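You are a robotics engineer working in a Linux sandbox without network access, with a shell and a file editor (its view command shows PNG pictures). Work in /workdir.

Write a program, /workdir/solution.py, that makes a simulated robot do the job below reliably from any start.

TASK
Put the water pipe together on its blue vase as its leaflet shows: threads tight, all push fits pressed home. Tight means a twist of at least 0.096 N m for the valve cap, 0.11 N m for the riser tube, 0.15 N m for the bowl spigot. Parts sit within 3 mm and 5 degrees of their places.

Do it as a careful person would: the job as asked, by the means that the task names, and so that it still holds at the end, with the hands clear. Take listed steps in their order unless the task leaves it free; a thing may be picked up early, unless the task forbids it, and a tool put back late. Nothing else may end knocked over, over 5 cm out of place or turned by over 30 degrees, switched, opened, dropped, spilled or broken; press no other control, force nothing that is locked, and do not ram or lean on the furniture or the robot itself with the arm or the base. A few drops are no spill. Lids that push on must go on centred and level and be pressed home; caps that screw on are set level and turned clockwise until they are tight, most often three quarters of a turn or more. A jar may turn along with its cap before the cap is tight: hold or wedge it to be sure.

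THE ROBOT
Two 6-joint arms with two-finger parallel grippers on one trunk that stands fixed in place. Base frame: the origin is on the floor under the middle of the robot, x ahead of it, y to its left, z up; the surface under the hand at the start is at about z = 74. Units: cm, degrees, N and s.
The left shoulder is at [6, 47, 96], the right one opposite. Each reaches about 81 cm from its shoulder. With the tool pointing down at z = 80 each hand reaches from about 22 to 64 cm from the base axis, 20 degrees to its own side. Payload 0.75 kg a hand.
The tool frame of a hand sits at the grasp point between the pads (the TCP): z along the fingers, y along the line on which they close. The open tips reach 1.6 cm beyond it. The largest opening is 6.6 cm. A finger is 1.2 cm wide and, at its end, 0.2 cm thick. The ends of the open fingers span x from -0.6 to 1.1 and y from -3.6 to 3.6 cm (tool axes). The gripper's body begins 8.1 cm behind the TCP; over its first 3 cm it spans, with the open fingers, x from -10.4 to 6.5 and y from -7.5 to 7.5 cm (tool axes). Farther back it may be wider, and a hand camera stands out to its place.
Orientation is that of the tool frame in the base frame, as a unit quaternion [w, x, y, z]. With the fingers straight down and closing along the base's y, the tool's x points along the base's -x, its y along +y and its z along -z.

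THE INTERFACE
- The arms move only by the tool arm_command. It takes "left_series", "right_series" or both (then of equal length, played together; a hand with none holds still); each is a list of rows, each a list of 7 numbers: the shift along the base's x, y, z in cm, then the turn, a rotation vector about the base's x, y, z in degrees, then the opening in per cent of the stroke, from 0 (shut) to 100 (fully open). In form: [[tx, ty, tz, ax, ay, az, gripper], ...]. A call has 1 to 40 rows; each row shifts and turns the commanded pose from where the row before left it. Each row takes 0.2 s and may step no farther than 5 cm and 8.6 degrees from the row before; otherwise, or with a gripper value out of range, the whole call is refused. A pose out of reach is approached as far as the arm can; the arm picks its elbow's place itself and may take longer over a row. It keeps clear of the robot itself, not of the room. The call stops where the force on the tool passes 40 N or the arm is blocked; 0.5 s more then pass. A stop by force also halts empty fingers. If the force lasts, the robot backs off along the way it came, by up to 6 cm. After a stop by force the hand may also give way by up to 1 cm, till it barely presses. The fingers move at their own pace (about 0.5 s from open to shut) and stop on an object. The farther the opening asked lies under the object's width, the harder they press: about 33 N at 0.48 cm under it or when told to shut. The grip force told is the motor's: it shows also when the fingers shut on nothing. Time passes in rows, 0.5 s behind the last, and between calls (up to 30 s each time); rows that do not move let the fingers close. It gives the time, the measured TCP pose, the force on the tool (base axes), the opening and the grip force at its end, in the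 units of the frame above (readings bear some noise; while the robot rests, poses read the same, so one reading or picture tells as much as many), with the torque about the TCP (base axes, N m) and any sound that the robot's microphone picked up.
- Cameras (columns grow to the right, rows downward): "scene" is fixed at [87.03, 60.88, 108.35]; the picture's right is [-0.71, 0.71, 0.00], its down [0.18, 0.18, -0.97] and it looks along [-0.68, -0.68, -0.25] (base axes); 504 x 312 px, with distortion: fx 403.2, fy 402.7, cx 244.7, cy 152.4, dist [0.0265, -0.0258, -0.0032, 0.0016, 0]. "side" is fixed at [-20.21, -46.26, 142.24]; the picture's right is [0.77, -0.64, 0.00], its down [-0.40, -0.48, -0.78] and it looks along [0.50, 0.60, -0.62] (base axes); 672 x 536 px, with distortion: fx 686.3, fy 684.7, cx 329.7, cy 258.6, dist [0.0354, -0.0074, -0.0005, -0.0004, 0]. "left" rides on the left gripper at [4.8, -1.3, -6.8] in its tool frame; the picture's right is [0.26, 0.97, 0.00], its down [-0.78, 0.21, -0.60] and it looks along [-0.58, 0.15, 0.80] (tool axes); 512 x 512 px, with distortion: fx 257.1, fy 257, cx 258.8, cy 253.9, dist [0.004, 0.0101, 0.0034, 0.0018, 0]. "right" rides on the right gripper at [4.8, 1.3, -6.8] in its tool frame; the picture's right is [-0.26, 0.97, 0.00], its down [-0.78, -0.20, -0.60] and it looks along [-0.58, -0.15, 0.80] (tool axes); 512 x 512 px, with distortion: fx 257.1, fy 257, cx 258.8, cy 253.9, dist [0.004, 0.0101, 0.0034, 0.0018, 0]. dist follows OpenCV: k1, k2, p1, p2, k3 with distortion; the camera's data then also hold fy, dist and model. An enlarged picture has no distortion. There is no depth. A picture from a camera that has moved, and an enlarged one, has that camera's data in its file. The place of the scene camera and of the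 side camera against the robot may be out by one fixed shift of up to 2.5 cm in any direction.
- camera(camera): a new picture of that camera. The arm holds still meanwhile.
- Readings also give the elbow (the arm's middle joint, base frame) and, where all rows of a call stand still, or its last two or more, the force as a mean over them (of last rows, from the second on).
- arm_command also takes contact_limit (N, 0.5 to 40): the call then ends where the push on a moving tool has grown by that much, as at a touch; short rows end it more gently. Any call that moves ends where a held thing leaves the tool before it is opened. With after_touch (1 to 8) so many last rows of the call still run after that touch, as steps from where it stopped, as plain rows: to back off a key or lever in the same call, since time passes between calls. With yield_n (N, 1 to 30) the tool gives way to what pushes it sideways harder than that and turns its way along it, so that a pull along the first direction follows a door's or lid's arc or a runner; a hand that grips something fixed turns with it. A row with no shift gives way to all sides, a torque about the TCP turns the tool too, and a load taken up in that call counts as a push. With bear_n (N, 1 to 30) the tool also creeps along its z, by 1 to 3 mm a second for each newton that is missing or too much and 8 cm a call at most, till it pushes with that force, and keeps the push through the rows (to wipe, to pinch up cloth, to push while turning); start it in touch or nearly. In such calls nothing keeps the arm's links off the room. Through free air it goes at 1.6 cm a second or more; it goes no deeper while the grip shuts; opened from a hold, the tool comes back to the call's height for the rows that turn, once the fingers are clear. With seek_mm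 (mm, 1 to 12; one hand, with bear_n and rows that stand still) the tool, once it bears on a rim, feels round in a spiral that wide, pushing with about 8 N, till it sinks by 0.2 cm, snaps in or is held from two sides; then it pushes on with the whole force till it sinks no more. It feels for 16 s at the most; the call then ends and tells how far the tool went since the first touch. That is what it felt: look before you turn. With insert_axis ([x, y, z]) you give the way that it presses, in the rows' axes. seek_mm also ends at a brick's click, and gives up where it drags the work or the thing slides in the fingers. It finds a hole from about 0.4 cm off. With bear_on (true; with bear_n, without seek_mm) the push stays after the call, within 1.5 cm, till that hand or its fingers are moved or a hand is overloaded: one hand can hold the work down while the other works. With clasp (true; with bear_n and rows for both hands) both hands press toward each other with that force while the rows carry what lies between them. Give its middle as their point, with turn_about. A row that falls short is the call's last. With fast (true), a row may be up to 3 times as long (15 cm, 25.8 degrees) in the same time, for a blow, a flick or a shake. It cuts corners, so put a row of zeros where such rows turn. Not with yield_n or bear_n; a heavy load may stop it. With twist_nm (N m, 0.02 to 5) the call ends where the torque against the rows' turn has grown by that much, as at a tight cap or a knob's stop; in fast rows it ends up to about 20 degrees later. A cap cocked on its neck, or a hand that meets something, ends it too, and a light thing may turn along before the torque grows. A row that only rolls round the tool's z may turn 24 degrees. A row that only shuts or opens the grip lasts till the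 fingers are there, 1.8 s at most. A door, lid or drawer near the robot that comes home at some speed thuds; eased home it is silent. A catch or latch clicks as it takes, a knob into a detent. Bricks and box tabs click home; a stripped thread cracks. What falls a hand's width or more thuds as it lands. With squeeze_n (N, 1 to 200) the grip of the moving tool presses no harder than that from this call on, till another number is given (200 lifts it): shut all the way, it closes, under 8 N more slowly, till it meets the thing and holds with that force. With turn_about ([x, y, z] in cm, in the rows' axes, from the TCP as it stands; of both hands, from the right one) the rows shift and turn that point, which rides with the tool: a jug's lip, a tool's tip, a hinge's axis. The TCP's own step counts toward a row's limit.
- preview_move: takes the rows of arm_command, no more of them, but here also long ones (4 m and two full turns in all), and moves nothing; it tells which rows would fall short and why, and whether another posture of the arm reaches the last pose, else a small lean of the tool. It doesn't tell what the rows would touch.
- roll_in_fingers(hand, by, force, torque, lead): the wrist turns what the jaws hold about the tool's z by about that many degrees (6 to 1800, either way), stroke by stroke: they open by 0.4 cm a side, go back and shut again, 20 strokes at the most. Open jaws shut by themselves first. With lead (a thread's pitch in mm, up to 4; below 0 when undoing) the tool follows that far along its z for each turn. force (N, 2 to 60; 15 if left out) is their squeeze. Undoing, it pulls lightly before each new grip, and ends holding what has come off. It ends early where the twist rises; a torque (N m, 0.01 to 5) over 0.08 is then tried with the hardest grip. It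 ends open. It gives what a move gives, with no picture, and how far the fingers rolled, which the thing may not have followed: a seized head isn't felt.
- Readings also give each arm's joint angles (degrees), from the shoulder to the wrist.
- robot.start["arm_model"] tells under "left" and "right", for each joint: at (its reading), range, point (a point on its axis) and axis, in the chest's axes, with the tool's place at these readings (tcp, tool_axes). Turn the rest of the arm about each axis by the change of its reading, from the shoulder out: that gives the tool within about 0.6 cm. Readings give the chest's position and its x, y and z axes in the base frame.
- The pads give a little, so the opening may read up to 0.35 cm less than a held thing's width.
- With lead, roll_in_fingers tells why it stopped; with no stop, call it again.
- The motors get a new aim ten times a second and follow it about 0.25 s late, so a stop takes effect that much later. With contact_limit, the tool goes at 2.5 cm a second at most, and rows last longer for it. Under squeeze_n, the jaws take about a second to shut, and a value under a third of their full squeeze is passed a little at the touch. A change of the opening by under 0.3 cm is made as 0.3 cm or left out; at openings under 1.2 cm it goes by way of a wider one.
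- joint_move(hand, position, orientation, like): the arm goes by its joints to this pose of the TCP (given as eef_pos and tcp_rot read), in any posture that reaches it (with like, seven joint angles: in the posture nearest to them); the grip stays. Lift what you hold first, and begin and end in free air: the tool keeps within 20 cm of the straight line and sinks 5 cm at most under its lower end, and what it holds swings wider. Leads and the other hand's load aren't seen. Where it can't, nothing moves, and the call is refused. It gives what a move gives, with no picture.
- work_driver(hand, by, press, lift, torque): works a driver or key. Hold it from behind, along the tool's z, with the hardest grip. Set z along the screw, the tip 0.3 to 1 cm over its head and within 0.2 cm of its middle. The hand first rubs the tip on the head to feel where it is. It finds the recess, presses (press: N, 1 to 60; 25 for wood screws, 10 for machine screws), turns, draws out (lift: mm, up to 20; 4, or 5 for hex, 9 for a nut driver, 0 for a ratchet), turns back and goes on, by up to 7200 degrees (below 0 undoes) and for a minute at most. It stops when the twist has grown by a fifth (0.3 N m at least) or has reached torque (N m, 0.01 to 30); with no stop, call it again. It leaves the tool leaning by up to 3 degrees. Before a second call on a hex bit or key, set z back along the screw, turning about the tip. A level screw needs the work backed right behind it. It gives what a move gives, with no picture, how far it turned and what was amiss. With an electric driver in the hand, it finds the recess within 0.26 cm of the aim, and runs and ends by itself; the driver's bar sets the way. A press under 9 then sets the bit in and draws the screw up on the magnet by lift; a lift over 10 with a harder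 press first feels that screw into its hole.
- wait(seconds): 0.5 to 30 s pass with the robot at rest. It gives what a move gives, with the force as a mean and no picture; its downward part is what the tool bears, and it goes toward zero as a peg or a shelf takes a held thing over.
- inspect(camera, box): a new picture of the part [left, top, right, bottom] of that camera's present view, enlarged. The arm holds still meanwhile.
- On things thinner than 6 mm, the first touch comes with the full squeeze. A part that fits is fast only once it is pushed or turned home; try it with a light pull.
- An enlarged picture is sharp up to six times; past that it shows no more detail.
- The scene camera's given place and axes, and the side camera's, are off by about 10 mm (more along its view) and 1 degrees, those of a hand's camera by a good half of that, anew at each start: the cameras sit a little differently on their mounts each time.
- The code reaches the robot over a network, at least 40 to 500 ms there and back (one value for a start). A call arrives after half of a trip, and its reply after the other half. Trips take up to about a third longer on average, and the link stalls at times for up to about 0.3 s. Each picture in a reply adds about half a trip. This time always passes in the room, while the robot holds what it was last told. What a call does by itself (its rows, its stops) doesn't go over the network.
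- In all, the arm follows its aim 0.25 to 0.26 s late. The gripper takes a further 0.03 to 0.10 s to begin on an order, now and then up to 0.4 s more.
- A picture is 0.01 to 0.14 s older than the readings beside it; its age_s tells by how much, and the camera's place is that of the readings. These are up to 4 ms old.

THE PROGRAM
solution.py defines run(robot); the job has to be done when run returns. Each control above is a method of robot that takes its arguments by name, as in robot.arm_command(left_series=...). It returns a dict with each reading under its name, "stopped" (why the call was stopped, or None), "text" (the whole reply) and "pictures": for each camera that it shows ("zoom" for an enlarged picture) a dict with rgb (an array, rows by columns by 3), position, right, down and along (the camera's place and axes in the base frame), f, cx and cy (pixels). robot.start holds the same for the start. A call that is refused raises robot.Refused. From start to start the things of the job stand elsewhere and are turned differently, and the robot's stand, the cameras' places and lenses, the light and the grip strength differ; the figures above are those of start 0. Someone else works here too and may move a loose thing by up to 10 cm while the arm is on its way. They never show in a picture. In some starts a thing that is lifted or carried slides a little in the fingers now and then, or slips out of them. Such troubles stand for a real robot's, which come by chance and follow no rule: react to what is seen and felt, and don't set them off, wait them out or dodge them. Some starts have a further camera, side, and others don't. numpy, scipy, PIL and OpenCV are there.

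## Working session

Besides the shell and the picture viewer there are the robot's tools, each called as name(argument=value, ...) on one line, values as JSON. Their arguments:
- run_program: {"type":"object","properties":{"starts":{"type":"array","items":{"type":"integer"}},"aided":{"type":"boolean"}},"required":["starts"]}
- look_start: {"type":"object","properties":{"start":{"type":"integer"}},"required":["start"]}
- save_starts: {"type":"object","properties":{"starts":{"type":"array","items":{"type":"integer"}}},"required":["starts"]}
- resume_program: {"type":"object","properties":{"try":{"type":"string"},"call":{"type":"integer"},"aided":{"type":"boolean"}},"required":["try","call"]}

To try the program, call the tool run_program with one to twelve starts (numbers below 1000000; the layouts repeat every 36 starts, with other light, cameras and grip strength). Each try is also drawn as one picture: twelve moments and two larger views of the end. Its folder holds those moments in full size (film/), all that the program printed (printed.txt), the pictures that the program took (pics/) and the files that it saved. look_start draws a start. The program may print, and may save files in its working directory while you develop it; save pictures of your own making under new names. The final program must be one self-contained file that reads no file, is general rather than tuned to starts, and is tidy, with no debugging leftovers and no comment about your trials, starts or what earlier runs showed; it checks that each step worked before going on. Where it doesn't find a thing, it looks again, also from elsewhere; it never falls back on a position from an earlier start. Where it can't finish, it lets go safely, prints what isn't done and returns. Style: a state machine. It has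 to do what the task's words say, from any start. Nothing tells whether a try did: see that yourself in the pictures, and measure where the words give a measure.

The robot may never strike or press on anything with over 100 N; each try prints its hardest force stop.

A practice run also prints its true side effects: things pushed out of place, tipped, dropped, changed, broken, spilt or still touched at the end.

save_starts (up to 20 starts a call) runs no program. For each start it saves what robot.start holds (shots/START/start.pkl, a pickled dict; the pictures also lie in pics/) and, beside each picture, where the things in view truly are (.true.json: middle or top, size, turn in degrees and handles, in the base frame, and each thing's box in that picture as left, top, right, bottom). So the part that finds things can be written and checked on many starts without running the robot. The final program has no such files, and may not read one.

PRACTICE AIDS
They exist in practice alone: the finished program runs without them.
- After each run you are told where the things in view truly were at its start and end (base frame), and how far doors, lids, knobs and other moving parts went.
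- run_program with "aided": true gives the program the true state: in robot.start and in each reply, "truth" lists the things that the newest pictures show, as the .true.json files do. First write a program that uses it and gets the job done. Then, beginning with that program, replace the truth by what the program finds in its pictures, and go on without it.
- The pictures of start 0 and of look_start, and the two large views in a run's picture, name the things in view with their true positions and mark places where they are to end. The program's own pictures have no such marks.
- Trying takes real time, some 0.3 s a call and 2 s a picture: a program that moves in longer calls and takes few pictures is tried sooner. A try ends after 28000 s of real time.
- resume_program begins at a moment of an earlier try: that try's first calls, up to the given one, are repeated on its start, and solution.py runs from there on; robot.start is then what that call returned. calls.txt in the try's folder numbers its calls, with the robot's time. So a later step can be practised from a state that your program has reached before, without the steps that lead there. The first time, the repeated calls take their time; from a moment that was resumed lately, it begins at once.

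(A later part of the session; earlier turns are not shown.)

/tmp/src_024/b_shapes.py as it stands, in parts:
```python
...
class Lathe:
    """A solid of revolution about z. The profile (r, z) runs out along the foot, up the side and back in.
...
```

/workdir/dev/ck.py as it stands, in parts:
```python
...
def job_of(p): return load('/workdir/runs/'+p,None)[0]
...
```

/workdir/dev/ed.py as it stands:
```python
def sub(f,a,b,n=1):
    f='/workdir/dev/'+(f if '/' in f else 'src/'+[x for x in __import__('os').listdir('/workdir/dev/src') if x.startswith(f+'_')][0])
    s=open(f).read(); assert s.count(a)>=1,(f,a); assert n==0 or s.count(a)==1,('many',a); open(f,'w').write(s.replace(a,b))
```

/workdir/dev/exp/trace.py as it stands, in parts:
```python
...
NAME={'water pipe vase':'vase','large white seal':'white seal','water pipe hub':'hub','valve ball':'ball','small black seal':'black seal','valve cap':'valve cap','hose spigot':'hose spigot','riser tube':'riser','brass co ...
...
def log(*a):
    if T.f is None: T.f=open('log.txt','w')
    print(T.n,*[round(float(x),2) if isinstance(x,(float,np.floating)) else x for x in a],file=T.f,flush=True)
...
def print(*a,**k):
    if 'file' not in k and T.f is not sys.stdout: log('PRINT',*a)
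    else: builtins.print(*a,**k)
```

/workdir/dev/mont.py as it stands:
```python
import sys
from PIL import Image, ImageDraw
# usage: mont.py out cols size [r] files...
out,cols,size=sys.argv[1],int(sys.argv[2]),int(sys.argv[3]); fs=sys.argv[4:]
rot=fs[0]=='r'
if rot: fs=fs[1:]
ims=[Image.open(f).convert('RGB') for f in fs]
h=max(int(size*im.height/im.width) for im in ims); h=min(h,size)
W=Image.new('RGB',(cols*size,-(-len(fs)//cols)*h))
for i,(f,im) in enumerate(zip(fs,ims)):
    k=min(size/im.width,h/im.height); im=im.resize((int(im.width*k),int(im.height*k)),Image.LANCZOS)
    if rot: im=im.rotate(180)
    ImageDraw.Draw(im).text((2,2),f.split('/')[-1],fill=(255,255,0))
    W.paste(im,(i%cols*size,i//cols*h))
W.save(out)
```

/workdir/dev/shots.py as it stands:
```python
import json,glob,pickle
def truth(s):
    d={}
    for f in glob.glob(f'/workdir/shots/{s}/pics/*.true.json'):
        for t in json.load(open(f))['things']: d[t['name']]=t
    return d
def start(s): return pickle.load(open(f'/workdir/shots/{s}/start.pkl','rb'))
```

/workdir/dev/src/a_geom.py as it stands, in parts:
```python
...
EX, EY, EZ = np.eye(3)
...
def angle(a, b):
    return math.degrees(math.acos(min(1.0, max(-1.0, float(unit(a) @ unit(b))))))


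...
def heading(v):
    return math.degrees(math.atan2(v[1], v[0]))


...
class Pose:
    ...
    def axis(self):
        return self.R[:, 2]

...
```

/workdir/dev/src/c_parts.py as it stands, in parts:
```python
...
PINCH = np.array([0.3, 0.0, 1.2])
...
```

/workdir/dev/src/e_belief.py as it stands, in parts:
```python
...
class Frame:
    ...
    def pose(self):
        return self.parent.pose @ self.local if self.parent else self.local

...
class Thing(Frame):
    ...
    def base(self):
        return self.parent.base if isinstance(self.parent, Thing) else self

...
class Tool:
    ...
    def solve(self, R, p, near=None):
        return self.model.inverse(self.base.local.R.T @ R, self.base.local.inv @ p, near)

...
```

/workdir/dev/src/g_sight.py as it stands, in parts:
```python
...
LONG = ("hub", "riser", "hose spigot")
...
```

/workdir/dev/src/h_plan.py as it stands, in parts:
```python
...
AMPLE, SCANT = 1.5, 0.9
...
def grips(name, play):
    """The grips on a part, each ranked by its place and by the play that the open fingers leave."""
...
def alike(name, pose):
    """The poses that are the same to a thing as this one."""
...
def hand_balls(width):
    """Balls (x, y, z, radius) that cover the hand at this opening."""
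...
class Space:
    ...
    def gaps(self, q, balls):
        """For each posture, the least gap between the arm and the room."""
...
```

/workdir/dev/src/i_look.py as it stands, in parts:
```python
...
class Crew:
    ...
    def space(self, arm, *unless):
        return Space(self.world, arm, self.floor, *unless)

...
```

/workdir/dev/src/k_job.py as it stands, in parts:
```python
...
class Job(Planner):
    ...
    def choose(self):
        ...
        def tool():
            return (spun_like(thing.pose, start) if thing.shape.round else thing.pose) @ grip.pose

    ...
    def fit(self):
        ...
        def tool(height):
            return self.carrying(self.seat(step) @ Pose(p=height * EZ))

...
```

```bash
cd /workdir/dev; cat > ov <<'E'
#!/bin/bash
# ov run: last state and troubles of each start
for d in /workdir/runs/$1_start*; do echo "== ${d##*start}: $(grep STATE $d/log.txt | tail -1)"; grep "PRINT\|Error" $d/log.txt | sed -e 's/PRINT //; s/ (the readings are from after the stop)//; s/The \(.*\) took a twist of/\1/' | cut -c1-${W:-130}; done
E
chmod +x ov; ./ov 036
```

```text
== 1: 0 STATE survey white seal 0s cpu 1 99M
== 15: 534 STATE finish valve cap 1278s cpu 354 688M
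379 In 'fit': the valve cap did not go in.
398 In 'fit': the valve cap did not go in.
415 In 'fit': the valve cap did not go in.
431 In 'fit': the valve cap did not go in.
450 In 'fit': the valve cap did not go in.
473 In 'fit': the valve cap did not go in.
490 In 'fit': the valve cap did not go in.
509 In 'fit': the valve cap did not go in.
525 In 'fit': the valve cap did not go in.
536 Not done: valve cap, hose spigot, riser, collar, bead, dish, bowl spigot, orange seal, head, lid
== 24: 0 STATE survey white seal 0s cpu 0 99M
== 3: 701 STATE finish riser 1523s cpu 318 1160M
510 valve cap 0.27 N m.
578 In 'choose': no way was found to bring the riser to its place.
592 In 'choose': no way was found to bring the riser to its place.
610 In 'choose': no way was found to bring the riser to its place.
658 In 'choose': no way was found to bring the riser to its place.
701 In 'choose': no way was found to bring the riser to its place.
703 Not done: riser, collar, bead, dish, bowl spigot, orange seal, head, lid
== 4: 0 STATE survey white seal 0s cpu 0 99M
== 5: 587 STATE finish hub 1886s cpu 924 1172M
181 In 'fit': the hub was not seen where it should be.
301 In 'choose': the hub was not found.
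441 In 'choose': the hub was not found.
579 In 'choose': the hub was not found.
579 In 'choose': the right camera found no place from which to see the hub.
579 In 'choose': the right camera found no place from which to see the hub.
579 In 'choose': the right camera found no place from which to see the hub.
579 In 'choose': the right camera found no place from which to see the hub.
579 In 'choose': the right camera found no place from which to see the hub.
590 Not done: hub, ball, black seal, valve cap, hose spigot, riser, collar, bead, dish, bowl spigot, orange seal, head, lid
== 6: 
208 lifting lid
210 {'name': 'coal lid', 'centre': [26.6, -29.5, 81.6], 'size': [5.6, 5.6, 3.3], 'yaw': -52.0, 'tilt': 0, 'foot_top_z': [79.9, 83.
273 lifting orange seal
275 {'name': 'orange bowl seal', 'centre': [27.2, 16.3, 77.6], 'size': [3.2, 3.2, 2.0], 'yaw': 134.0, 'tilt': 0, 'foot_top_z': [76
== 8: 0 STATE survey white seal 0s cpu 0 100M
```

```bash
cd /workdir/dev; python3 - <<'E'
from ed import sub
sub('d','self.smaller, self.source = {1: self}, (self, 1)','self.smaller, self.source = {}, None')
sub('d','''        if factor not in self.smaller:
''','''        if factor > 1 and factor not in self.smaller:
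''')
sub('d','''.source = self, factor
        return self.smaller[factor]''','''.source = self.crisp, self.size, factor
        return self.smaller.get(factor, self)''')
sub('d','''        source, factor = self.source
        v, u, clear, direction = source.crisp
''','''        (v, u, clear, direction), size, factor = self.source or (self.crisp, self.size, 1)
''')
sub('d','np.zeros(source.size[::-1], np.float32)','np.zeros(size[::-1], np.float32)')
E
grep "heard\|PRINT" ../runs/036_start6/log.txt | sed -e "s/'size[^}]*}/}/g" | cut -c1-200; W=150 ./rg 036_start6 190 199 | cut -c1-90; echo; W=150 ./rg 036_start15 363 379 | cut -c1-140;  W=150 ./rg 036_start15 393 398 | cut -c1-140
```

```text
208 PRINT lifting lid
210 PRINT {'name': 'coal lid', 'centre': [26.6, -29.5, 81.6], } {'name': 'clay pipe head', 'centre': [26.9, -29.4, 76.6], }
260    . arm_ l 4  [27.27 16.05 77.85] F [ 0.1 -1.4 16.7] Mz 0.02 w 2.59 0.4  {'heard': 'snap'}
273 PRINT lifting orange seal
275 PRINT {'name': 'orange bowl seal', 'centre': [27.2, 16.3, 77.6], } {'name': 'bowl spigot', 'centre': [27.2, 16.4, 76.7], }
190 l head ok 0.85 0.45 0 [27.17 -29.12 76.6] t0.3 TRUE [26.9 -29.3 76.6] t0
190 l lid ok 0.64 0.87 2 [27.08 -29.15 80.18] t0.2 loc [-0.08 -0.03 4.54] TRUE [26.8 -29.4
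191 r 17 [27.21 -28.64 85.96] F [-0.5 -0.9 0.2] w 3.46 0.0 
192 r lid ok 0.65 1.0 0 [27.1 -29.15 80.12] t0.4 loc [-0.08 -0.03 4.54] TRUE [26.8 -29.4 8
193 r 7 [27.07 -28.74 83.87] F [0.4 0.6 2.2] w 0.0 25.8 miss [-1. 0.3 0.2]
194 r 3 [27.1 -28.79 83.36] F [-1.5 1.4 1.7] w 0.0 25.4 miss [-0.6 -0. 0.3]
195 r 3 [27.09 -28.8 83.34] F [1.8 0.9 7.5] w 0.0 25.8 
196 r 3 [27.09 -28.81 83.34] F [1.1 2. 13.2] w 0.0 26.1 
197 r 4 [27.09 -28.81 83.33] F [1.7 2.6 21.6] w 0.0 25.5 
198 r 3 [27.09 -28.81 83.32] F [-0.4 0. 24.8] w 0.0 25.9 
199 r 3 [27.1 -28.82 83.32] F [-0.6 0.9 36.3] w 0.0 25.5 

363 l 30 [32.16 20.21 93.86] F [4.3 -3.4 0.1] w 2.46 28.3 
364 pipe vas77 hub55 [30.98 17.05] -112 [30.3 16.1 83.0] -114.0 t0
364 l valve cap ok 0.6 0.93 0 [32.58 20.76 92.36] t0.5 loc [0.53 -0.02 2.59] TRUE [32.1 19.7 92.1] t180
365 r 21 [32.54 7.56 90.66] F [-0.9 -0.6 -3.5] w 6.59 0.1 
366 pipe vas58 whi?77 bla73 hub?42 [30.97 17.07] -113 [30.3 16.1 83.0] -114.0 t0
366 r valve cap ok 0.62 0.43 1 [32.49 20.75 92.33] t0.4 loc [0.52 -0.02 2.62] TRUE [32.0 19.7 92.1] t180
367 pipe hub?43 [30.97 17.06] -112 [30.3 16.1 83.0] -114.0 t0
367 r valve cap ok 0.54 0.73 1 [32.49 20.74 92.34] t0.3 loc [0.52 -0.03 2.61] TRUE [32.0 19.7 92.2] t180
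368 l 6 [32.1 20.39 92.35] F [0.1 -0.4 2.7] w 2.46 28.3 miss [-0.1 0.8 0.2]
369 r 14 [32.53 7.58 90.89] F [1.6 2.1 -2.6] w 6.59 0.2 
370 pipe vas55 whi72 bla77 hub?42 [30.97 17.07] -112 [30.3 16.1 83.0] -114.0 t0
370 r valve cap ok 0.43 0.7 2 [32.46 20.92 90.74] t0.4 loc [0.52 -0.03 2.62] TRUE [32.0 19.9 90.6] t179
371 pipe hub46 [30.97 17.07] -112 [30.3 16.1 83.0] -114.0 t0
371 r valve cap ok 0.46 0.71 8 [32.47 20.92 90.71] t1.0 loc [0.5 -0.04 2.64] TRUE [32.0 19.9 90.5] t179
372 l 5 [32.08 20.3 91.83] F [-2.7 4.6 0.6] w 2.46 27.7 miss [-0.3 -0. -0.9]
373 pipe hub51 [30.95 17.07] -112 [30.3 16.1 83.0] -114.0 t0
373 l valve cap ok 0.61 0.93 1 [32.52 20.88 90.28] t1.0 loc [0.51 -0.03 2.62] TRUE [32.0 19.8 90.1] t178
374 pipe hub?41 [30.95 17.07] -112 [30.3 16.1 83.0] -114.0 t0
374 r valve cap ok 0.48 0.69 5 [32.51 20.88 90.26] t0.1 loc [0.51 -0.05 2.63] TRUE [32.0 19.8 90.1] t178
375 l 5 [32.17 20.15 91.79] F [0.8 -0.2 1.2] w 2.46 27.8 miss [0.9 -1.6 0.9]
376 l 5 [31.97 20.45 91.6] F [4.4 -5.3 -0.2] w 2.46 28.2 miss [-1.2 1.3 -0.8]
377 l 5 [32.07 20.36 91.67] F [-4.1 3.6 -2.] w 2.46 27.9 miss [-0.2 0.5 -0.4]
378 l 5 [32.3 20.2 91.54] F [-0.7 3. 13.7] w 2.46 27.5 miss [2.4 -1. 7.6]
379 pipe hub45 [30.93 17.08] -113 [30.3 16.1 83.0] -115.0 t0
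379 r valve cap ok 0.45 0.7 2 [32.74 20.72 89.96] t2.6 loc [0.49 -0.11 2.65] TRUE [32.2 19.7 89.8] t178
379 PRINT In 'fit': the valve cap did not go in.
379 STATE recover valve cap 901s cpu 273 606M
393 l 5 [32.31 19.8 92.08] F [3.2 -3. 0.3] w 2.46 27.4 miss [-0. -1.3 1.1]
394 l 4 [32.43 20. 92.] F [1.2 -2.6 -0.7] w 2.46 28.0 miss [1.2 0.6 0.2]
395 l 5 [32.39 20.03 91.92] F [4.5 -2.3 -0.8] w 2.46 28.0 miss [0.8 1.1 -0.3]
396 l 4 [32.27 19.95 91.93] F [2.3 -1.9 -1.5] w 2.46 27.9 miss [-0.4 0.1 -0.3]
397 l 5 [32.32 19.87 91.78] F [-0.9 2.9 15.6] w 2.46 28.6 miss [0.3 -0.9 7.2]
398 pipe hub45 [30.99 17.05] -115 [30.3 16.1 83.0] -118.0 t0
398 r valve cap ok 0.5 0.71 2 [32.71 20.71 89.9] t2.3 loc [0.56 0.04 2.66] TRUE [32.2 19.6 89.8] t179
398 PRINT In 'fit': the valve cap did not go in.
398 STATE recover valve cap 944s cpu 284 606M
```

```bash
cd /workdir/dev; python3 - <<'E'
from shots import truth
import collections
c=collections.defaultdict(lambda:collections.defaultdict(list))
for s in range(36):
    T=truth(s)
    for n,t in (T.items() if isinstance(T,dict) else [(t['name'],t) for t in T]):
        if 'tilt' in t: c[n][round(t['tilt']/10)*10].append(s)
for n in c:
    if len(c[n])>1 or 0 not in c[n]: print(n,{k:(v if len(v)<9 else len(v)) for k,v in c[n].items()})
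E
grep "valve cap" ../runs/035_start15/log.txt | grep TRUE | tail -2 | cut -c1-150;  W=150 ./rg 036_start15 350 362 | cut -c1-140; python3 mont.py /tmp/m.png 5 260 ../runs/036_start15/fit_03{5,6}*valve*
```

```text
valve ball {0: 35, 10: [30]}
water pipe hub {90: 34, 0: [28, 32]}
hose spigot {90: 36}
riser tube {100: 35, 0: [29]}
bowl spigot {0: 34, 110: [20], 20: [29]}
451   check r valve cap ok 0.54 0.54 1 [28.47 13.1  88.88] t0.9 loc [ 0.1  -0.02  2.69] TRUE [27.7, 12.4, 89.0] t0 y14
454   check r valve cap ok 0.63 1.0 0 [28.47 13.07 88.9 ] t0.3 loc [-4.11 -0.01 10.97] TRUE [27.7, 12.4, 89.0] t0 y14
350 r valve cap ok 0.74 0.92 0 [25.41 6.77 78.54] t178.2 loc [0.22 0.01 0.72] TRUE [24.4 5.9 78.8] t2
350 STATE carry valve cap 830s cpu 260 606M
350 ERRAND right valve cap 5.37 [34.49 9.18 93.76] [-0.02 0.49] tilts 10.77 102.85
350 STATE offer valve cap 830s cpu 261 606M
351 r 40 [34.34 7.56 92.61] F [-0.1 1.8 2.8] w 2.5 27.8 
352 r valve cap ok 0.73 0.92 0 [35. 10.04 93.87] t76.9 loc [0.23 0.01 0.7] TRUE [34.1 8.8 94.0] t103
352 ERRAND left valve cap 2.44 fit [0. 1.4] tilts 64.35 11.84
352 STATE take valve cap 841s cpu 262 606M
353 l 30 [38.23 14.21 97.07] F [-4.1 1.2 0.6] w 4.06 0.0 
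354 l valve cap ok 0.6 0.94 0 [35.21 10.01 93.88] t77.3 loc [0.21 -0.01 0.71] TRUE [34.1 8.7 93.8] t103
355 l 8 [36.83 12.11 95.5] F [0.1 0.4 2.2] w 4.06 0.0 miss [-0.8 0.2 -1.4]
356 l valve cap ok 0.66 0.94 0 [35.19 10.03 93.82] t77.2 loc [0.18 -0.01 0.72] TRUE [34.1 8.7 93.7] t103
357 l 5 [36.15 10.91 95.01] F [1.5 -0.2 2.4] w 4.06 0.2 miss [0.7 0.2 0.9]
358 l 4 [35.71 10.45 94.64] F [1.4 -0.3 1.3] w 4.06 0.0 miss [-0.8 0.1 -0.1]
359 l 1 [35.74 10.43 94.6] F [0.7 0.5 2.] w 2.46 27.6 
360 r 1 [34.52 7.35 92.28] F [1.3 0.7 -0.4] w 3.59 0.0 
361 r 8 [32.9 3.75 91.58] F [1.5 5.1 -5.2] w 3.59 0.0 miss [-0.7 0.3 0.8]
362 l valve cap ok 0.65 0.93 0 [35.15 9.96 93.64] t77.3 loc [0.54 -0.02 2.58] TRUE [34.1 8.6 93.5] t103
362 STATE carry valve cap 861s cpu 262 606M
362 ERRAND left valve cap 1.87 fit [-0.05 1.4] tilts 65.38 12.06
362 STATE fit valve cap 861s cpu 262 606M
```

View /tmp/m.png

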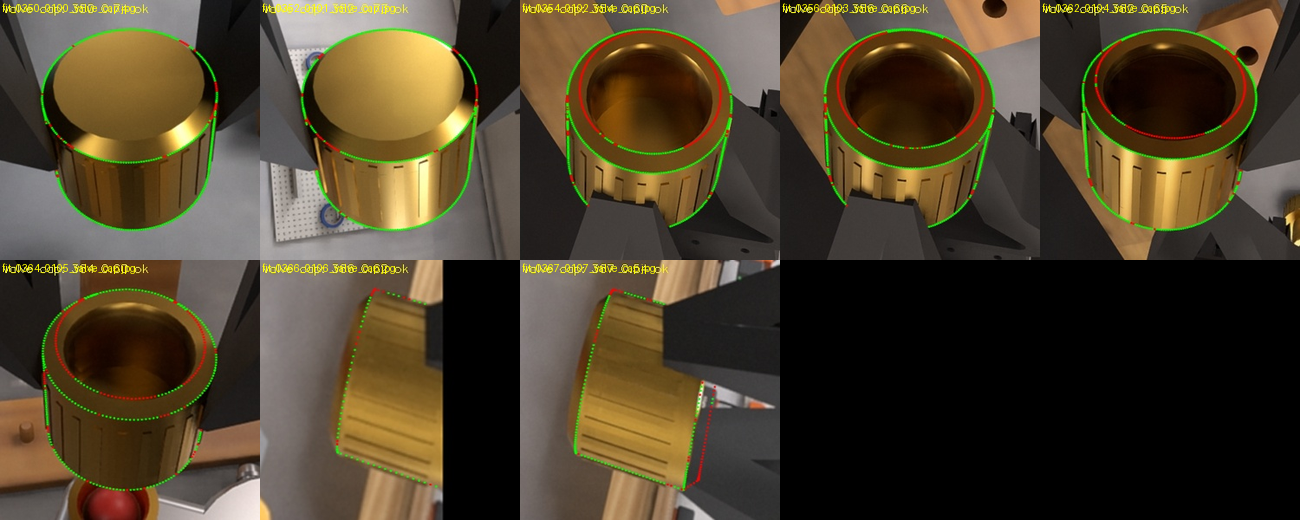

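```bash
cd /workdir/dev; cat src/c_parts.py; sed -n 1,75p src/b_shapes.py; grep "FOUND" ../runs/03[56]_start*/log.txt | grep -v "hub\|riser\|hose\|rack\|block" | awk '{for(i=1;i<=NF;i++) if($i ~ /^t[0-9]+\./ && substr($i,2)+0>30) print}' | cut -c9-150
```

```text
# ---------------------------------------------------------------- the kit (cm; z runs up each part as it is fitted)

S = SOFT
PORT = 4.11
TIP = 1.6
PINCH = np.array([0.3, 0.0, 1.2])
TABLE = 74.0
SHAPES = {
    "vase": Shape(Lathe([(0, 0), (5.05, 0), (5.89, 0.85, S), (6.02, 2.7, S), (5.35, 5.0, S), (3.74, 6.98, S),
                         (2.635, 8.61), (2.635, 10.5), (2.195, 10.5), (2.15, 10.2, S), (2.15, 8.0, S), (0, 8.0)],
                        marks=[(6.02, 1.98), (6.05, 2.62)])),
    "white seal": Shape(Lathe([(1.7, 0), (2.05, 0), (2.125, 0.2, S), (2.125, 1.6), (2.65, 1.6), (2.65, 2.5),
                               (1.8, 2.5), (1.7, 2.2, S)])),
    "hub": Shape(Lathe([(0, 0), (0.5, 0), (0.598, 0.2, S), (0.598, 6.68), (1.5, 6.68), (1.69, 7.08, S), (1.69, 8.5),
                        (2.44, 8.5), (2.595, 8.66), (2.595, 10.6), (0.39, 10.6), (0.39, 11.35, S), (0.3, 11.45),
                        (0, 11.45)]),
                 block((-5.37, 5.37), (-1.2, 1.2), (9.02, 10.59), 0.12),
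                 Lathe([(0, 10.6), (0.89, 10.6), (0.89, 11.92), (0.7, 11.92), (0.7, 10.7, S), (0, 10.7)], (-PORT, 0)),
                 Lathe([(0, 10.6), (1.15, 10.6), (1.15, 12.11), (0.9, 12.11), (0.9, 10.7, S), (0, 10.7)], (PORT, 0))),
    "ball": Shape(Lathe([(0.6 * math.sin(a), 0.6 - 0.6 * math.cos(a), S) for a in np.linspace(0, math.pi, 13)])),
    "black seal": Shape(Lathe([(0.5, 0), (0.75, 0), (0.812, 0.2, S), (0.812, 1.0), (1.148, 1.0), (1.148, 1.8),
                               (0.612, 1.8), (0.5, 1.5, S)])),
    "valve cap": Shape(Lathe([(0, 0), (1.29, 0), (1.29, 1.8), (1.095, 2.0), (0, 2.0)])),
    "hose spigot": Shape(Lathe([(0, 0), (0.39, 0), (0.49, 0.23, S), (0.49, 1.3), (0.8, 1.3), (0.94, 1.44), (0.94, 2.36),
                                (0.8, 2.5), (0.66, 2.5), (0.66, 3.81, S), (0.48, 4.1), (0, 4.1)],
                               marks=[(0.685, z) for z in (2.89, 3.09, 3.39, 3.59)])),
    "riser": Shape(Lathe([(0, 0.9), (0.4, 0.9, S), (0.4, 0.2, S), (0.5, 0), (1.396, 0), (1.396, 1.5), (0.496, 1.5),
                          (0.496, 7.39, S), (0.39, 7.51), (0.39, 8.25, S), (0.28, 8.4), (0, 8.4)])),
    "collar": Shape(Lathe([(0.53, 0), (1.783, 0), (1.783, 0.31, S), (1.095, 2.6), (0.53, 2.6)])),
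    "bead": Shape(Lathe([(0.54, 0.2, S), (0.63, 0), (1.08, 0), (1.76, 0.7, S), (1.91, 1.5, S), (1.76, 2.3, S),
                         (1.08, 3.0), (0.63, 3.0), (0.54, 2.8, S)])),
    "dish": Shape(Lathe([(0.54, 0), (4.98, 0), (5.99, 1.59), (5.72, 1.59), (4.79, 0.26), (0.54, 0.26)])),
    "bowl spigot": Shape(Lathe([(0, 0.9), (0.4, 0.9, S), (0.4, 0.2, S), (0.5, 0), (1.348, 0), (1.348, 1.3), (0.79, 1.3),
                                (0.79, 2.6, S), (0.694, 2.8), (0, 2.8)], marks=[(0.393, 2.81)])),
    "orange seal": Shape(Lathe([(0.815, 0), (1.597, 0), (1.597, 0.79), (1.177, 0.79), (1.177, 1.68, S), (1.08, 2.0),
                                (0.815, 2.0)])),
    "head": Shape(Lathe([(0, 0), (1.787, 0), (1.787, 1.77, S), (1.688, 2.4), (2.687, 3.8), (2.687, 5.2), (2.228, 5.2),
                         (2.228, 3.7), (0, 3.7)])),
    "lid": Shape(Lathe([(0, 0), (2.05, 0), (2.05, 0.65), (2.8, 0.65), (2.8, 0.95), (1.73, 1.58, S), (0.4, 1.62),
                        (0.4, 2.09), (0.57, 2.09), (0.885, 2.39), (0.885, 2.98), (0.6, 3.29), (0, 3.29)])),
    "rack": Shape(block((-2.48, 2.48), (-8.5, 8.5), (0, 0.7)), block((2.48, 5.65), (-2.4, 2.4), (0, 0.7)),
                  block((5.65, 10.47), (-2.41, 2.41), (0, 8.75)), peg(1.76, (8.65, 8.75), (8.06, 0)),
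                  peg(0.6, (0.7, 2.3)), peg(0.3, (0.7, 1.88), (0, 6.27)), peg(0.3, (0.7, 1.88), (0, -6.27))),
    "block": Shape(block((-2.0, 2.0), (-2.0, 2.0), (0, 2.0)), peg(0.55, (1.9, 2.0))),
    "leaflet": Shape(Hull([(x, y, z) for x, z in ((-7.7, 0), (-7.2, 0), (7.6, 26.5), (8.1, 26.5)) for y in (-21, 21)])),
}

FIXTURES = ("rack", "block", "leaflet")
WEIGHTS = {"vase": 5.0, "hub": 2.0, "dish": 1.0, "head": 0.8}
BALANCE = {"hub": 9.2 * EZ}

# Ranges of hue, saturation and brightness against the table, and the things that show them.
PAINTS = {
    "blue": ((190, 225), (0.25, 1.0), (0.2, 3.0), ["vase"]),
    "wood": ((24, 34), (0.3, 0.75), (0.3, 3.0), ["rack", "block"]),
    "clay": ((10, 19), (0.45, 0.85), (0.25, 3.0), ["head"]),
    "green": ((120, 165), (0.2, 1.0), (0.2, 3.0), ["bead"]),
    "orange": ((17, 25), (0.58, 1.0), (0.25, 3.0), ["orange seal"]),
    "red": ((-8, 10), (0.5, 1.0), (0.3, 3.0), ["ball"]),
    "brass": ((33, 55), (0.3, 1.0), (0.25, 3.0), ["collar", "bowl spigot", "valve cap"]),
    "white": ((15, 90), (0.03, 0.22), (0.45, 4.0), ["white seal"]),
    "paper": ((-60, 300), (0.0, 0.25), (1.1, 9.0), []),
    "steel": ((-60, 300), (0.0, 0.14), (0.0, 4.0), ["dish", "hub", "lid", "riser", "hose spigot"]),
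    "black": ((-60, 300), (0.0, 0.25), (0.0, 0.5), ["black seal"]),
}
PAINT = {name: paint for paint, (*_, names) in PAINTS.items() for name in names}


def painted(colour, paint):
    low, high = np.array(PAINTS[paint][:3]).T
    return ((colour >= low) & (colour <= high)).all(-1)


@functools.lru_cache(None)
def rests(name):
    """The ways in which a thing can rest on the table, as poses with its middle above the origin."""
    shape = SHAPES[name]
    points = shape.surface(0.1 if shape.radius < 5 else 0.25)[0]
    leans = [np.eye(3)]
    if name == "hub":
        leans += [rot(EY * 90) @ rot(EZ * spin) for spin in (90, 73, 107)] + [rot(EY * 180)]
    elif name not in FIXTURES + ("ball", "vase"):
        corners = np.vstack([shape.solids[0].profile, shape.solids[0].profile * [-1, 1]])
        hull, weight = ConvexHull(corners), np.array([0, points[:, 2].mean()])
        for (a, b), (nr, nz, _) in zip(corners[hull.simplices], hull.equations):
            if nr > -1e-6 and nz > -0.99 and norm(b - a) > 0.6 and -0.3 < unit(b - a) @ (weight - a) < norm(b - a) + 0.3:
                leans.append(swing([nr, 0, nz], -EZ))
    return [Pose(R, [*-(R @ shape.middle)[:2], TABLE - (points @ R[2]).min()]) for R in leans]


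@functools.lru_cache(40)
def fingers(width):
    """The fingers at this opening, in the tool's frame: their wedge-shaped ends, and their roots."""
    tip = [(x, y, TIP) for x in (-0.16, 0.82) for y in (0, 0.155)]
    waist = [(-1.85, 0.46, -3.07), (-1.95, 2.22, -3.07), (1.74, 0.51, -3.07), (1.74, 2.24, -3.07)]
    root = [(x, y, z) for x, z in [(-1.9, -2.9), (1.75, -2.9), (2.4, -3.9), (2.7, -4.7), (-2.7, -5.3), (2.1, -7.3),
                                   (-2.1, -7.3)] for y in (0.25 - 0.07 * z, 2.5 if z < -3 else 2.2)]
    return [Shape(*(Hull([(x, side * (width / 2 + y), z) for x, y, z in corners], crease=179) for side in (1, -1)))
            for corners in (tip + waist, root)]


RAIL = block((-2.4, 2.4), (-7.5, 7.5), (-9.7, -7.3))
HAND = Shape(RAIL, block((-3.2, 2.6), (-3, 3), (-22, -9.7)), block((-10.4, -3.2), (-2.2, 2.2), (-14.2, -10)),
             block((2.4, 6.5), (-2.3, 2.3), (-8.8, -6.3)))


# ---------------------------------------------------------------- solids that the cameras look for

SOFT = "soft"


class Lathe:
    """A solid of revolution about z. The profile (r, z) runs out along the foot, up the side and back in.

    A corner given as (r, z, SOFT) shows no line of its own; marks are further rings that do show one.
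    """

    def __init__(self, profile, at=(0, 0), marks=()):
        self.profile = np.array([corner[:2] for corner in profile], float)
        self.at = np.array([at[0], at[1], 0.0])
        self.marks = np.array(marks, float).reshape(-1, 2)
        self.a, self.b = self.profile, np.roll(self.profile, -1, 0)
        along = unit(self.b - self.a)
        self.normal = along[:, ::-1] * [1, -1]
        self.before = np.roll(self.normal, 1, 0)
        self.sharp = np.array([len(corner) == 2 for corner in profile])
        i, share = spread(np.full(len(profile), 24))
        self.corners = revolve(self.profile[i], share * 2 * math.pi) + self.at

    def edges(self, eye, step):
        """Points on rims and flanks: place, tangent, outward direction, and whether they lie on an outline."""
        eye = eye - self.at
        rho, facing = math.hypot(eye[0], eye[1]) + 1e-9, math.atan2(eye[1], eye[0])
        rings = np.vstack([self.a, self.marks])
        outward = np.tile([[0.7, 0.7]], (len(self.marks), 1))
        first, second = np.vstack([self.before, outward]), np.vstack([self.normal, outward])
        sharp = np.r_[self.sharp, np.ones(len(self.marks), bool)]
        i, share = spread(2 * math.pi * rings[:, 0] / step)
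        phi = share * 2 * math.pi
        sight = np.stack([rho * np.cos(phi) - rings[i, 0], eye[2] - rings[i, 1]], 1)
        front, also = (first[i] * sight).sum(1) > 0, (second[i] * sight).sum(1) > 0
        keep = (front != also) | (sharp[i] & front)
        i, phi, outline = i[keep], phi[keep] + facing, (front != also)[keep]
        rims = (revolve(rings[i], phi), np.stack([-np.sin(phi), np.cos(phi), 0 * phi], 1),
                revolve(unit(first[i] + second[i]), phi), outline)
        cosine = (self.a[:, 0] - self.normal[:, 1] * (eye[2] - self.a[:, 1]) / np.maximum(self.normal[:, 0], 1e-6)) / rho
        length = norm(self.b - self.a, axis=1) * ((self.normal[:, 0] > 0.02) & (abs(cosine) < 1))
        i, share = spread(length / step)
        phi = facing + np.r_[np.arccos(cosine[i]), -np.arccos(cosine[i])]
        i, share = np.r_[i, i], np.r_[share, share][:, None]
        flanks = (revolve(self.a[i] + (self.b - self.a)[i] * share, phi), revolve(unit(self.b - self.a)[i], phi),
                  revolve(self.normal[i], phi), np.ones(len(i), bool))
        place, tangent, out, outline = (np.concatenate(pair) for pair in zip(rims, flanks))
        return place + self.at, tangent, out, outline

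    def hides(self, points, eye):
        p = points - self.at
        d = eye - points
        nr, nz = self.normal.T
        u = (self.normal * self.a).sum(1) - p[:, 2:] * nz
        v = -d[:, 2:] * nz
        dd, pd, pp = ((x[:, :2] * y[:, :2]).sum(1)[:, None] for x, y in ((d, d), (p, d), (p, p)))
        A, B, C = nr ** 2 * dd - v * v, nr ** 2 * pd - u * v, nr ** 2 * pp - u * u
        A = np.where(abs(A) < 1e-12, 1e-12, A)
        root = np.sqrt(np.maximum(B * B - A * C, 0))
        hit = np.zeros(len(p), bool)
        run = self.b - self.a
        for t in ((-B - root) / A, (-B + root) / A):
            r = np.sqrt(np.maximum(pp + t * (2 * pd + t * dd), 0)) - self.a[:, 0]
            z = p[:, 2:] + t * d[:, 2:] - self.a[:, 1]
            s = r * run[:, 0] + z * run[:, 1]
            hit |= ((t > 0) & (t < 1) & (s > 0) & (s < (run ** 2).sum(1)) & (abs(r * nr + z * nz) < 1e-4)).any(1)
        return hit

    def surface(self, step):
        i, share = spread(norm(self.b - self.a, axis=1) / step + 0.5)
        rings = self.a[i] + (self.b - self.a)[i] * share[:, None]
        j, share = spread(2 * math.pi * rings[:, 0] / step)
        return revolve(rings[j], share * 2 * math.pi) + self.at, revolve(self.normal[i][j], share * 2 * math.pi)
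035_start24/log.txt:165   FOUND r white seal 0.85 weak 0.82 [54.65 -4.74 76.31] t69.9 TRUE [54.6, -3.4, 76.4] t70 y-112
036_start15/log.txt:21   FOUND l valve cap 0.79 weak 0.74 [26.83  9.02 73.95] t165.8 TRUE [24.9, 6.3, 75.0] t0 y102
036_start5/log.txt:321   FOUND l black seal 0.46 weak 0.15 [21.42  9.48 76.  ] t90.0 TRUE [51.2, 9.2, 74.9] t0 y-5
036_start5/log.txt:322   FOUND l black seal 0.54 weak 0.17 [20.81  9.44 75.33] t90.1 TRUE [51.2, 9.2, 74.9] t0 y-5
```

```bash
cd /workdir/dev; python3 - <<'E'
from ed import sub
sub('c','''Lathe([(0, 0), (1.29, 0), (1.29, 1.8), (1.095, 2.0), (0, 2.0)])),''','''Lathe([(0, 1.3), (0.86, 1.3, S), (0.86, 0.15, S), (0.96, 0), (1.29, 0), (1.29, 1.8),
                              (1.095, 2.0), (0, 2.0)])),''')
sub('g','''                            fits.append(((fit.score - 0.25) * fit.outline.length ** 0.4, rival, fit))''','''                            odd = guess.axis[2] < 0.7 and rival not in LONG and not fallen
                            fits.append(((fit.score - 0.25 - 0.08 * odd) * fit.outline.length ** 0.4, rival, fit))''')
E
cat why.py ck.py; sed -n 120,202p src/a_geom.py; python3 - <<'E'
from shots import truth
import numpy as np
T=truth(3); print(T['water pipe hub'] if isinstance(T,dict) else T[0]); print(T['riser tube'])
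for s in range(36):
    T=truth(s); d=[(round(min(np.hypot(t['centre'][0]-6,abs(t['centre'][1])-47),99),1),n) for n,t in T.items() if 'tilt' in t and 'centre' in t and 'leaflet' not in n]
    print(s,[f"{n[-9:]} {x}" for x,n in sorted(d)[::-1] if x>69],end='; ')
E
```

```text
from t_plan import *
job=job_of(sys.argv[1]); name=sys.argv[2]; th=job.things[name]
print(th.middle,th.pose.axis,th.trust,[(t.name,round(cKDTree(cloud(t.name,t.pose)).query(cloud(name,th.pose))[0].min(),1)) for t in job.world.known() if t is not th and norm(t.middle-th.middle)<t.shape.radius+10])
for arm in job.arms:
    sp=job.space(arm,th)
    print(arm.hand,[(round(w.cost,1),(w.grip.pose@PINCH)[::2].round(1).tolist(),tilt(Pose(),w.grip),tilt(w.pose,w.grip)) for w in sp.ways(name,alike(name,th.pose),4)][:8])
    rows=[]
    for g in grips(name):
        for p in alike(name,th.pose):
            t=p@g.pose
            if t.axis[2]<.25 and abs(t.R[2,1])-abs(g.pose.R[2,1])<.3:
                q,room=arm.tool.solve(t.R,t.p); rows.append((round(room),(g.pose@PINCH)[::2].round(1).tolist(),tilt(Pose(),g),tilt(p,g),sp.gaps(q[None],hand_balls(g.opening)).round(2).tolist(),round(float(t.R[2,1]),2)))
    print(sorted([r for r in rows if r[0]>0],key=lambda r:r[4],reverse=True)[:14])
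import glob,os,sys,time
os.environ.setdefault('OPENBLAS_NUM_THREADS','1')
for _f in sorted(glob.glob('/workdir/dev/src/*.py'))+['/workdir/dev/exp/trace.py']: exec(compile(open(_f).read(),_f,'exec'))
T.f=sys.stdout
def job_of(p): return load('/workdir/runs/'+p,None)[0]
import json
def load_pic(path):
    p=json.load(open(path[:-4]+'.json')); p={k:(np.array(v) if isinstance(v,list) else v) for k,v in p.items()}
    p['rgb']=cv2.imread(path)[...,::-1].copy(); return p
def shot_of(job,hand,path):
    class R:
        def inspect(s,**k): return {'pictures':{'zoom':load_pic('/workdir/runs/'+path)}}
    arm=job.arms[hand]; arm.robot=R(); v=View.of(load_pic('/workdir/runs/'+path)); t=v.pose@arm.tool.mount.inv
    arm.tool.follow(arm.model.inverse(t.R,t.p)[0]); return Shot(job.world,arm,[0])
def draw(view,shape,pose,im=None,col=(0,255,0),blockers=()):
    if im is None: im=view.rgb.copy()
    for u,v in Outline(view,shape,pose,blockers,5).uv: cv2.circle(im,(int(u*16),int(v*16)),12,col,-1,cv2.LINE_AA,4)
    return im
    """A stack of rotations by the angles a (radians) about y (axis 1) or z (axis 2)."""
    R = np.zeros(np.shape(a) + (3, 3))
    i, j = (2, 0) if axis == 1 else (0, 1)
    R[..., axis, axis] = 1.0
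    R[..., i, i] = R[..., j, j] = np.cos(a)
    R[..., j, i] = np.sin(a)
    R[..., i, j] = -R[..., j, i]
    return R


class Kinematics:
    """One arm: waist, shoulder, elbow and a three-joint wrist. Takes single postures or stacks."""

    MOVING = [0, 1, 3, 4, 5, 6]

    def __init__(self, start, hand):
        model = start["arm_model"][hand]
        chest = np.array(start["chest position"])
        point = np.array(model["point"]) + chest
        self.side = float(np.sign(model["axis"][0][2]))
        self.limits = np.array(model["range"])[self.MOVING]
        self.shoulder = point[1]
        upper = point[3] - point[1]
        self.upper = norm(upper)
        self.fore = norm(point[5] - point[3])
        self.hand = norm(np.array(model["tcp"]) + chest - point[5])
        out = upper @ level(self.side * model["at"][0])
        self.crank = math.atan2(out, upper[2]) - math.radians(model["at"][1])
        self.signs = np.array([self.side, 1, 1, self.side, 1, self.side])

    def chain(self, q):
        """Tool axes, TCP, elbow, wrist and the six joint axes."""
        a = np.moveaxis(np.radians(q) * self.signs, -1, 0)
        waist = turns(2, a[0])
        fore = waist @ turns(1, a[1] + a[2])
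        rolled = fore @ turns(2, a[3])
        R = rolled @ turns(1, a[4]) @ turns(2, a[5])
        elbow = self.shoulder + self.upper * (waist @ turns(1, a[1] + self.crank))[..., 2]
        wrist = elbow + self.fore * fore[..., 2]
        axes = np.stack([waist[..., 2], waist[..., 1], waist[..., 1], fore[..., 2], rolled[..., 1], R[..., 2]], -2)
        return R, wrist + self.hand * R[..., 2], elbow, wrist, axes * self.signs[:, None]

    def forward(self, q):
        return Pose(*self.chain(q)[:2])

    def jacobian(self, q, point=None):
        """Shift of a point on the tool (cm) and the tool's turn (degrees) for each degree of each joint."""
        _, tcp, elbow, wrist, axes = self.chain(q)
        on = np.array([self.shoulder, self.shoulder, elbow, wrist, wrist, wrist])
        return np.vstack([np.radians(cross(axes, (tcp if point is None else point) - on)).T, axes.T])

    def weights(self, q):
        """About the torque (N m) that the arm's own weight puts on each joint."""
        R, tcp, elbow, wrist, axes = self.chain(q)
        middles = np.array([(self.shoulder + elbow) / 2, (elbow + wrist) / 2, tcp + R @ [-1.2, 0, -12]])
        masses = np.array([[0.8, 0.7, 0.9]] * 2 + [[0, 0.7, 0.9]] + [[0, 0, 0.9]] * 3)
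        on = np.array([self.shoulder, self.shoulder, elbow, wrist, wrist, wrist])
        return 0.098 * (cross(masses @ middles - masses.sum(1)[:, None] * on, -EZ) * axes).sum(1)

    def refined(self, q, doubt, pose, precision):
        """Joint angles known to within doubt, sharpened by a reading of the tool's pose (cm, degrees)."""
        weight = np.repeat(precision, 3) ** -2.0
        J = self.jacobian(q)
        miss = difference(pose, self.forward(q), np.zeros(3))
        return q + np.linalg.solve(J.T * weight @ J + np.eye(6) / doubt ** 2, J.T @ (weight * miss))

    def inverse(self, R, p, near=None):
        """Joint angles, and the room (degrees) left to the nearest limit; below 0 it is out of reach."""
        w = p - self.hand * R[..., 2] - self.shoulder
        out, far = np.hypot(w[..., 0], w[..., 1]), norm(w, axis=-1)
        bend = np.arccos(np.clip((far ** 2 - self.upper ** 2 - self.fore ** 2) / (2 * self.upper * self.fore), -1, 1))
        lean = np.arctan2(out, w[..., 2]) - np.arctan2(self.fore * np.sin(bend), self.upper + self.fore * np.cos(bend))
        waist = np.arctan2(w[..., 1], w[..., 0])
        M = np.swapaxes(turns(2, waist) @ turns(1, lean + bend), -1, -2) @ R
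        roll = np.arctan2(M[..., 1, 2], M[..., 0, 2])
        pitch = np.arccos(np.clip(M[..., 2, 2], -1, 1))
        spin = np.arctan2(M[..., 1, 0] - M[..., 0, 1], M[..., 0, 0] + M[..., 1, 1]) - roll
        q = wrap(np.degrees(np.stack([waist, lean - self.crank, bend + self.crank, roll, pitch, spin], -1)) * self.signs)
        flipped = wrap(q * [1, 1, 1, 1, -1, 1] + [0, 0, 0, 180, 0, 180])
        aim = 0.0 if near is None else np.asarray(near)[..., 3]
        q = np.where((abs(flipped[..., 3] - aim) < abs(q[..., 3] - aim))[..., None], flipped, q)
        room = np.minimum(q - self.limits[:, 0], self.limits[:, 1] - q).min(-1)
        return q, np.minimum(room, np.degrees(bend) - 10.0 - 10.0 * np.maximum(far - self.upper - self.fore, 0))
{'name': 'water pipe hub', 'centre': [35.7, 11.6, 76.6], 'size': [10.8, 5.2, 12.1], 'yaw': -138.0, 'tilt': 90, 'foot_top_z': [73.2, 80.0], 'box': [245, 54, 369, 183]}
{'name': 'riser tube', 'centre': [65.1, -2.6, 75.0], 'size': [2.8, 2.8, 8.4], 'yaw': 95.0, 'tilt': 99, 'foot_top_z': [72.9, 77.1], 'box': [131, 297, 148, 316]}
0 []; 1 []; 2 []; 3 ['iser tube 73.9']; 4 ['wl spigot 69.7']; 5 []; 6 []; 7 []; 8 []; 9 []; 10 [' pipe hub 73.8', 'coal dish 69.3']; 11 []; 12 ['iser tube 71.3']; 13 []; 14 []; 15 []; 16 []; 17 ['valve cap 71.6']; 18 []; 19 [' pipe hub 71.1']; 20 []; 21 []; 22 []; 23 []; 24 ['hite seal 69.1']; 25 []; 26 ['coal lid 70.1']; 27 [' pipe hub 74.4']; 28 []; 29 [' pipe hub 71.9']; 30 ['valve cap 70.1']; 31 []; 32 []; 33 ['ss collar 70.0']; 34 []; 35 []; 
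```

```bash
cd /workdir/dev; grep -c "odd = " src/g_sight.py; cat > /tmp/t.py <<'E'
from ck import *
from shots import truth
R={v:k for k,v in NAME.items()}
for r,s in (('036',3),('036',5),('036',15),('035',4),('035',8),('035',24),('035',6)):
    f=sorted(glob.glob(f'/workdir/runs/{r}_start{s}/ck_*choose.pkl'))[0]; j=job_of(f[14:]); Tt=truth(s)
    print(s,[(n[:4],round(heading(j.things[n].pose.axis)),Tt[R[n]]['yaw']) for n in LONG],'hub x',j.things['hub'].pose.R[:,0],Tt[R['hub']]['foot_top_z'],'rack',j.things['rack'].pose.p-j.things['ball'].middle,'leaf',j.things['leaflet'].pose.p-j.things['ball'].middle)
print([(n,t['centre'],t['yaw']) for n,t in truth(3).items() if n not in NAME])
j=job_of('036_start3/ck_0578_choose.pkl'); th=j.things['riser']; arm=j.arms[1]; sp=j.space(arm,th); print(arm.model.limits.T,th.middle,arm.tool.base.local.p)
rows=[]
for g in grips('riser',SCANT):
    for p in alike('riser',th.pose):
        t=p@g.pose
        if t.axis[2]<0:
            q,room=arm.tool.solve(t.R,t.p); rows.append((round(float(room)),(g.pose@PINCH)[2].round(1).item(),round(angle(t.axis,-EZ)),sp.gaps(q[None],hand_balls(g.opening)).round(2).item(),round(float(t.R[2,1]),2)))
print(sorted([r for r in rows if r[0]>-5],key=lambda r:-r[3])[:12]); print(sorted([r for r in rows if r[3]>0.08],key=lambda r:-r[0])[:8])
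E
PYTHONPATH=. python3 /tmp/t.py
```

```text
1Traceback (most recent call last):
  File "/tmp/t.py", line 1, in <module>
    from ck import *
  File "/workdir/dev/ck.py", line 3, in <module>
    for _f in sorted(glob.glob('/workdir/dev/src/*.py'))+['/workdir/dev/exp/trace.py']: exec(compile(open(_f).read(),_f,'exec'))
                                                                                        ~~~~^^^^^^^^^^^^^^^^^^^^^^^^^^^^^^^^^^^^
  File "/workdir/dev/src/a_geom.py", line 9, in <module>
    import cv2
ModuleNotFoundError: No module named 'cv2'
```

```bash
cd /workdir/dev; python3 - < /tmp/t.py
```

```text
3 [('hub', 132, -138.0), ('rise', 68, 95.0), ('hose', 71, 71.0)] hub x [-0.73 -0.67  0.17] [73.2, 80.0] rack [-0.01 -0.07 -2.72] leaf [ 34.08 -11.5   -2.69]
5 [('hub', 150, -118.0), ('rise', 177, -100.0), ('hose', 70, 70.0)] hub x [-0.49 -0.85  0.17] [73.2, 80.0] rack [ 0.1   0.09 -2.48] leaf [ 31.65 -20.12  -2.43]
15 [('hub', -89, -1.0), ('rise', -30, -110.0), ('hose', -12, -13.0)] hub x [0.99 0.02 0.17] [73.2, 80.0] rack [ 0.02 -0.03 -2.82] leaf [ 34.49 -13.95  -2.8 ]
4 [('hub', 97, -172.0), ('rise', 64, 142.0), ('hose', 17, 18.0)] hub x [-0.98 -0.11  0.16] [73.2, 80.0] rack [-0.02 -0.   -2.66] leaf [ 31.38 -12.67  -2.6 ]
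8 [('hub', -13, 75.0), ('rise', -108, -60.0), ('hose', -101, -101.0)] hub x [0.23 0.97 0.03] [73.8, 79.4] rack [-0.06  0.04 -2.67] leaf [ 32.42 -12.73  -2.65]
24 [('hub', 95, -174.0), ('rise', -163, -91.0), ('hose', 81, 81.0)] hub x [-0.98 -0.09  0.16] [73.2, 80.0] rack [-0.    0.1  -2.51] leaf [ 31.85 -26.27  -2.47]
6 [('hub', -17, 72.0), ('rise', 47, 115.0), ('hose', -95, -95.0)] hub x [0.3  0.94 0.16] [73.2, 80.0] rack [ 0.02 -0.   -2.81] leaf [ 32.28 -22.78  -2.8 ]
[('dome stud', [33.1, 26.6, 76.8], -90.0)]
[[-175. -104.    2. -175. -105. -175.]
 [ 175.   70.  178.  175.  126.  175.]] [65.36 -2.67 75.  ] [ 0.74 -0.26 -0.07]
[(-3, 0.7, 35, 0.79, 0.21), (2, 0.7, 38, 0.04, 0.34), (4, 0.7, 48, -0.03, -0.34), (1, 0.7, 38, -0.15, -0.34), (2, 0.7, 46, -0.18, -0.21), (-1, 0.7, 45, -0.25, -0.1), (4, 0.7, 48, -0.49, 0.34), (2, 0.7, 46, -0.59, 0.21), (-4, 0.7, 45, -0.62, 0.0), (0, 0.7, 45, -0.64, 0.1), (6, 0.7, 51, -0.71, -0.49), (6, 0.7, 51, -1.07, 0.49)]
[(-3, 0.7, 35, 0.79, 0.21), (-5, 0.7, 35, 0.51, -0.21), (-12, 0.7, 34, 0.45, 0.1), (-16, 0.7, 34, 0.82, -0.1), (-22, 0.7, 33, 0.23, 0.0), (-26, 0.7, 33, 0.56, 0.0), (-32, 0.7, 34, 0.09, -0.1), (-36, 0.7, 34, 0.38, 0.1)]
```

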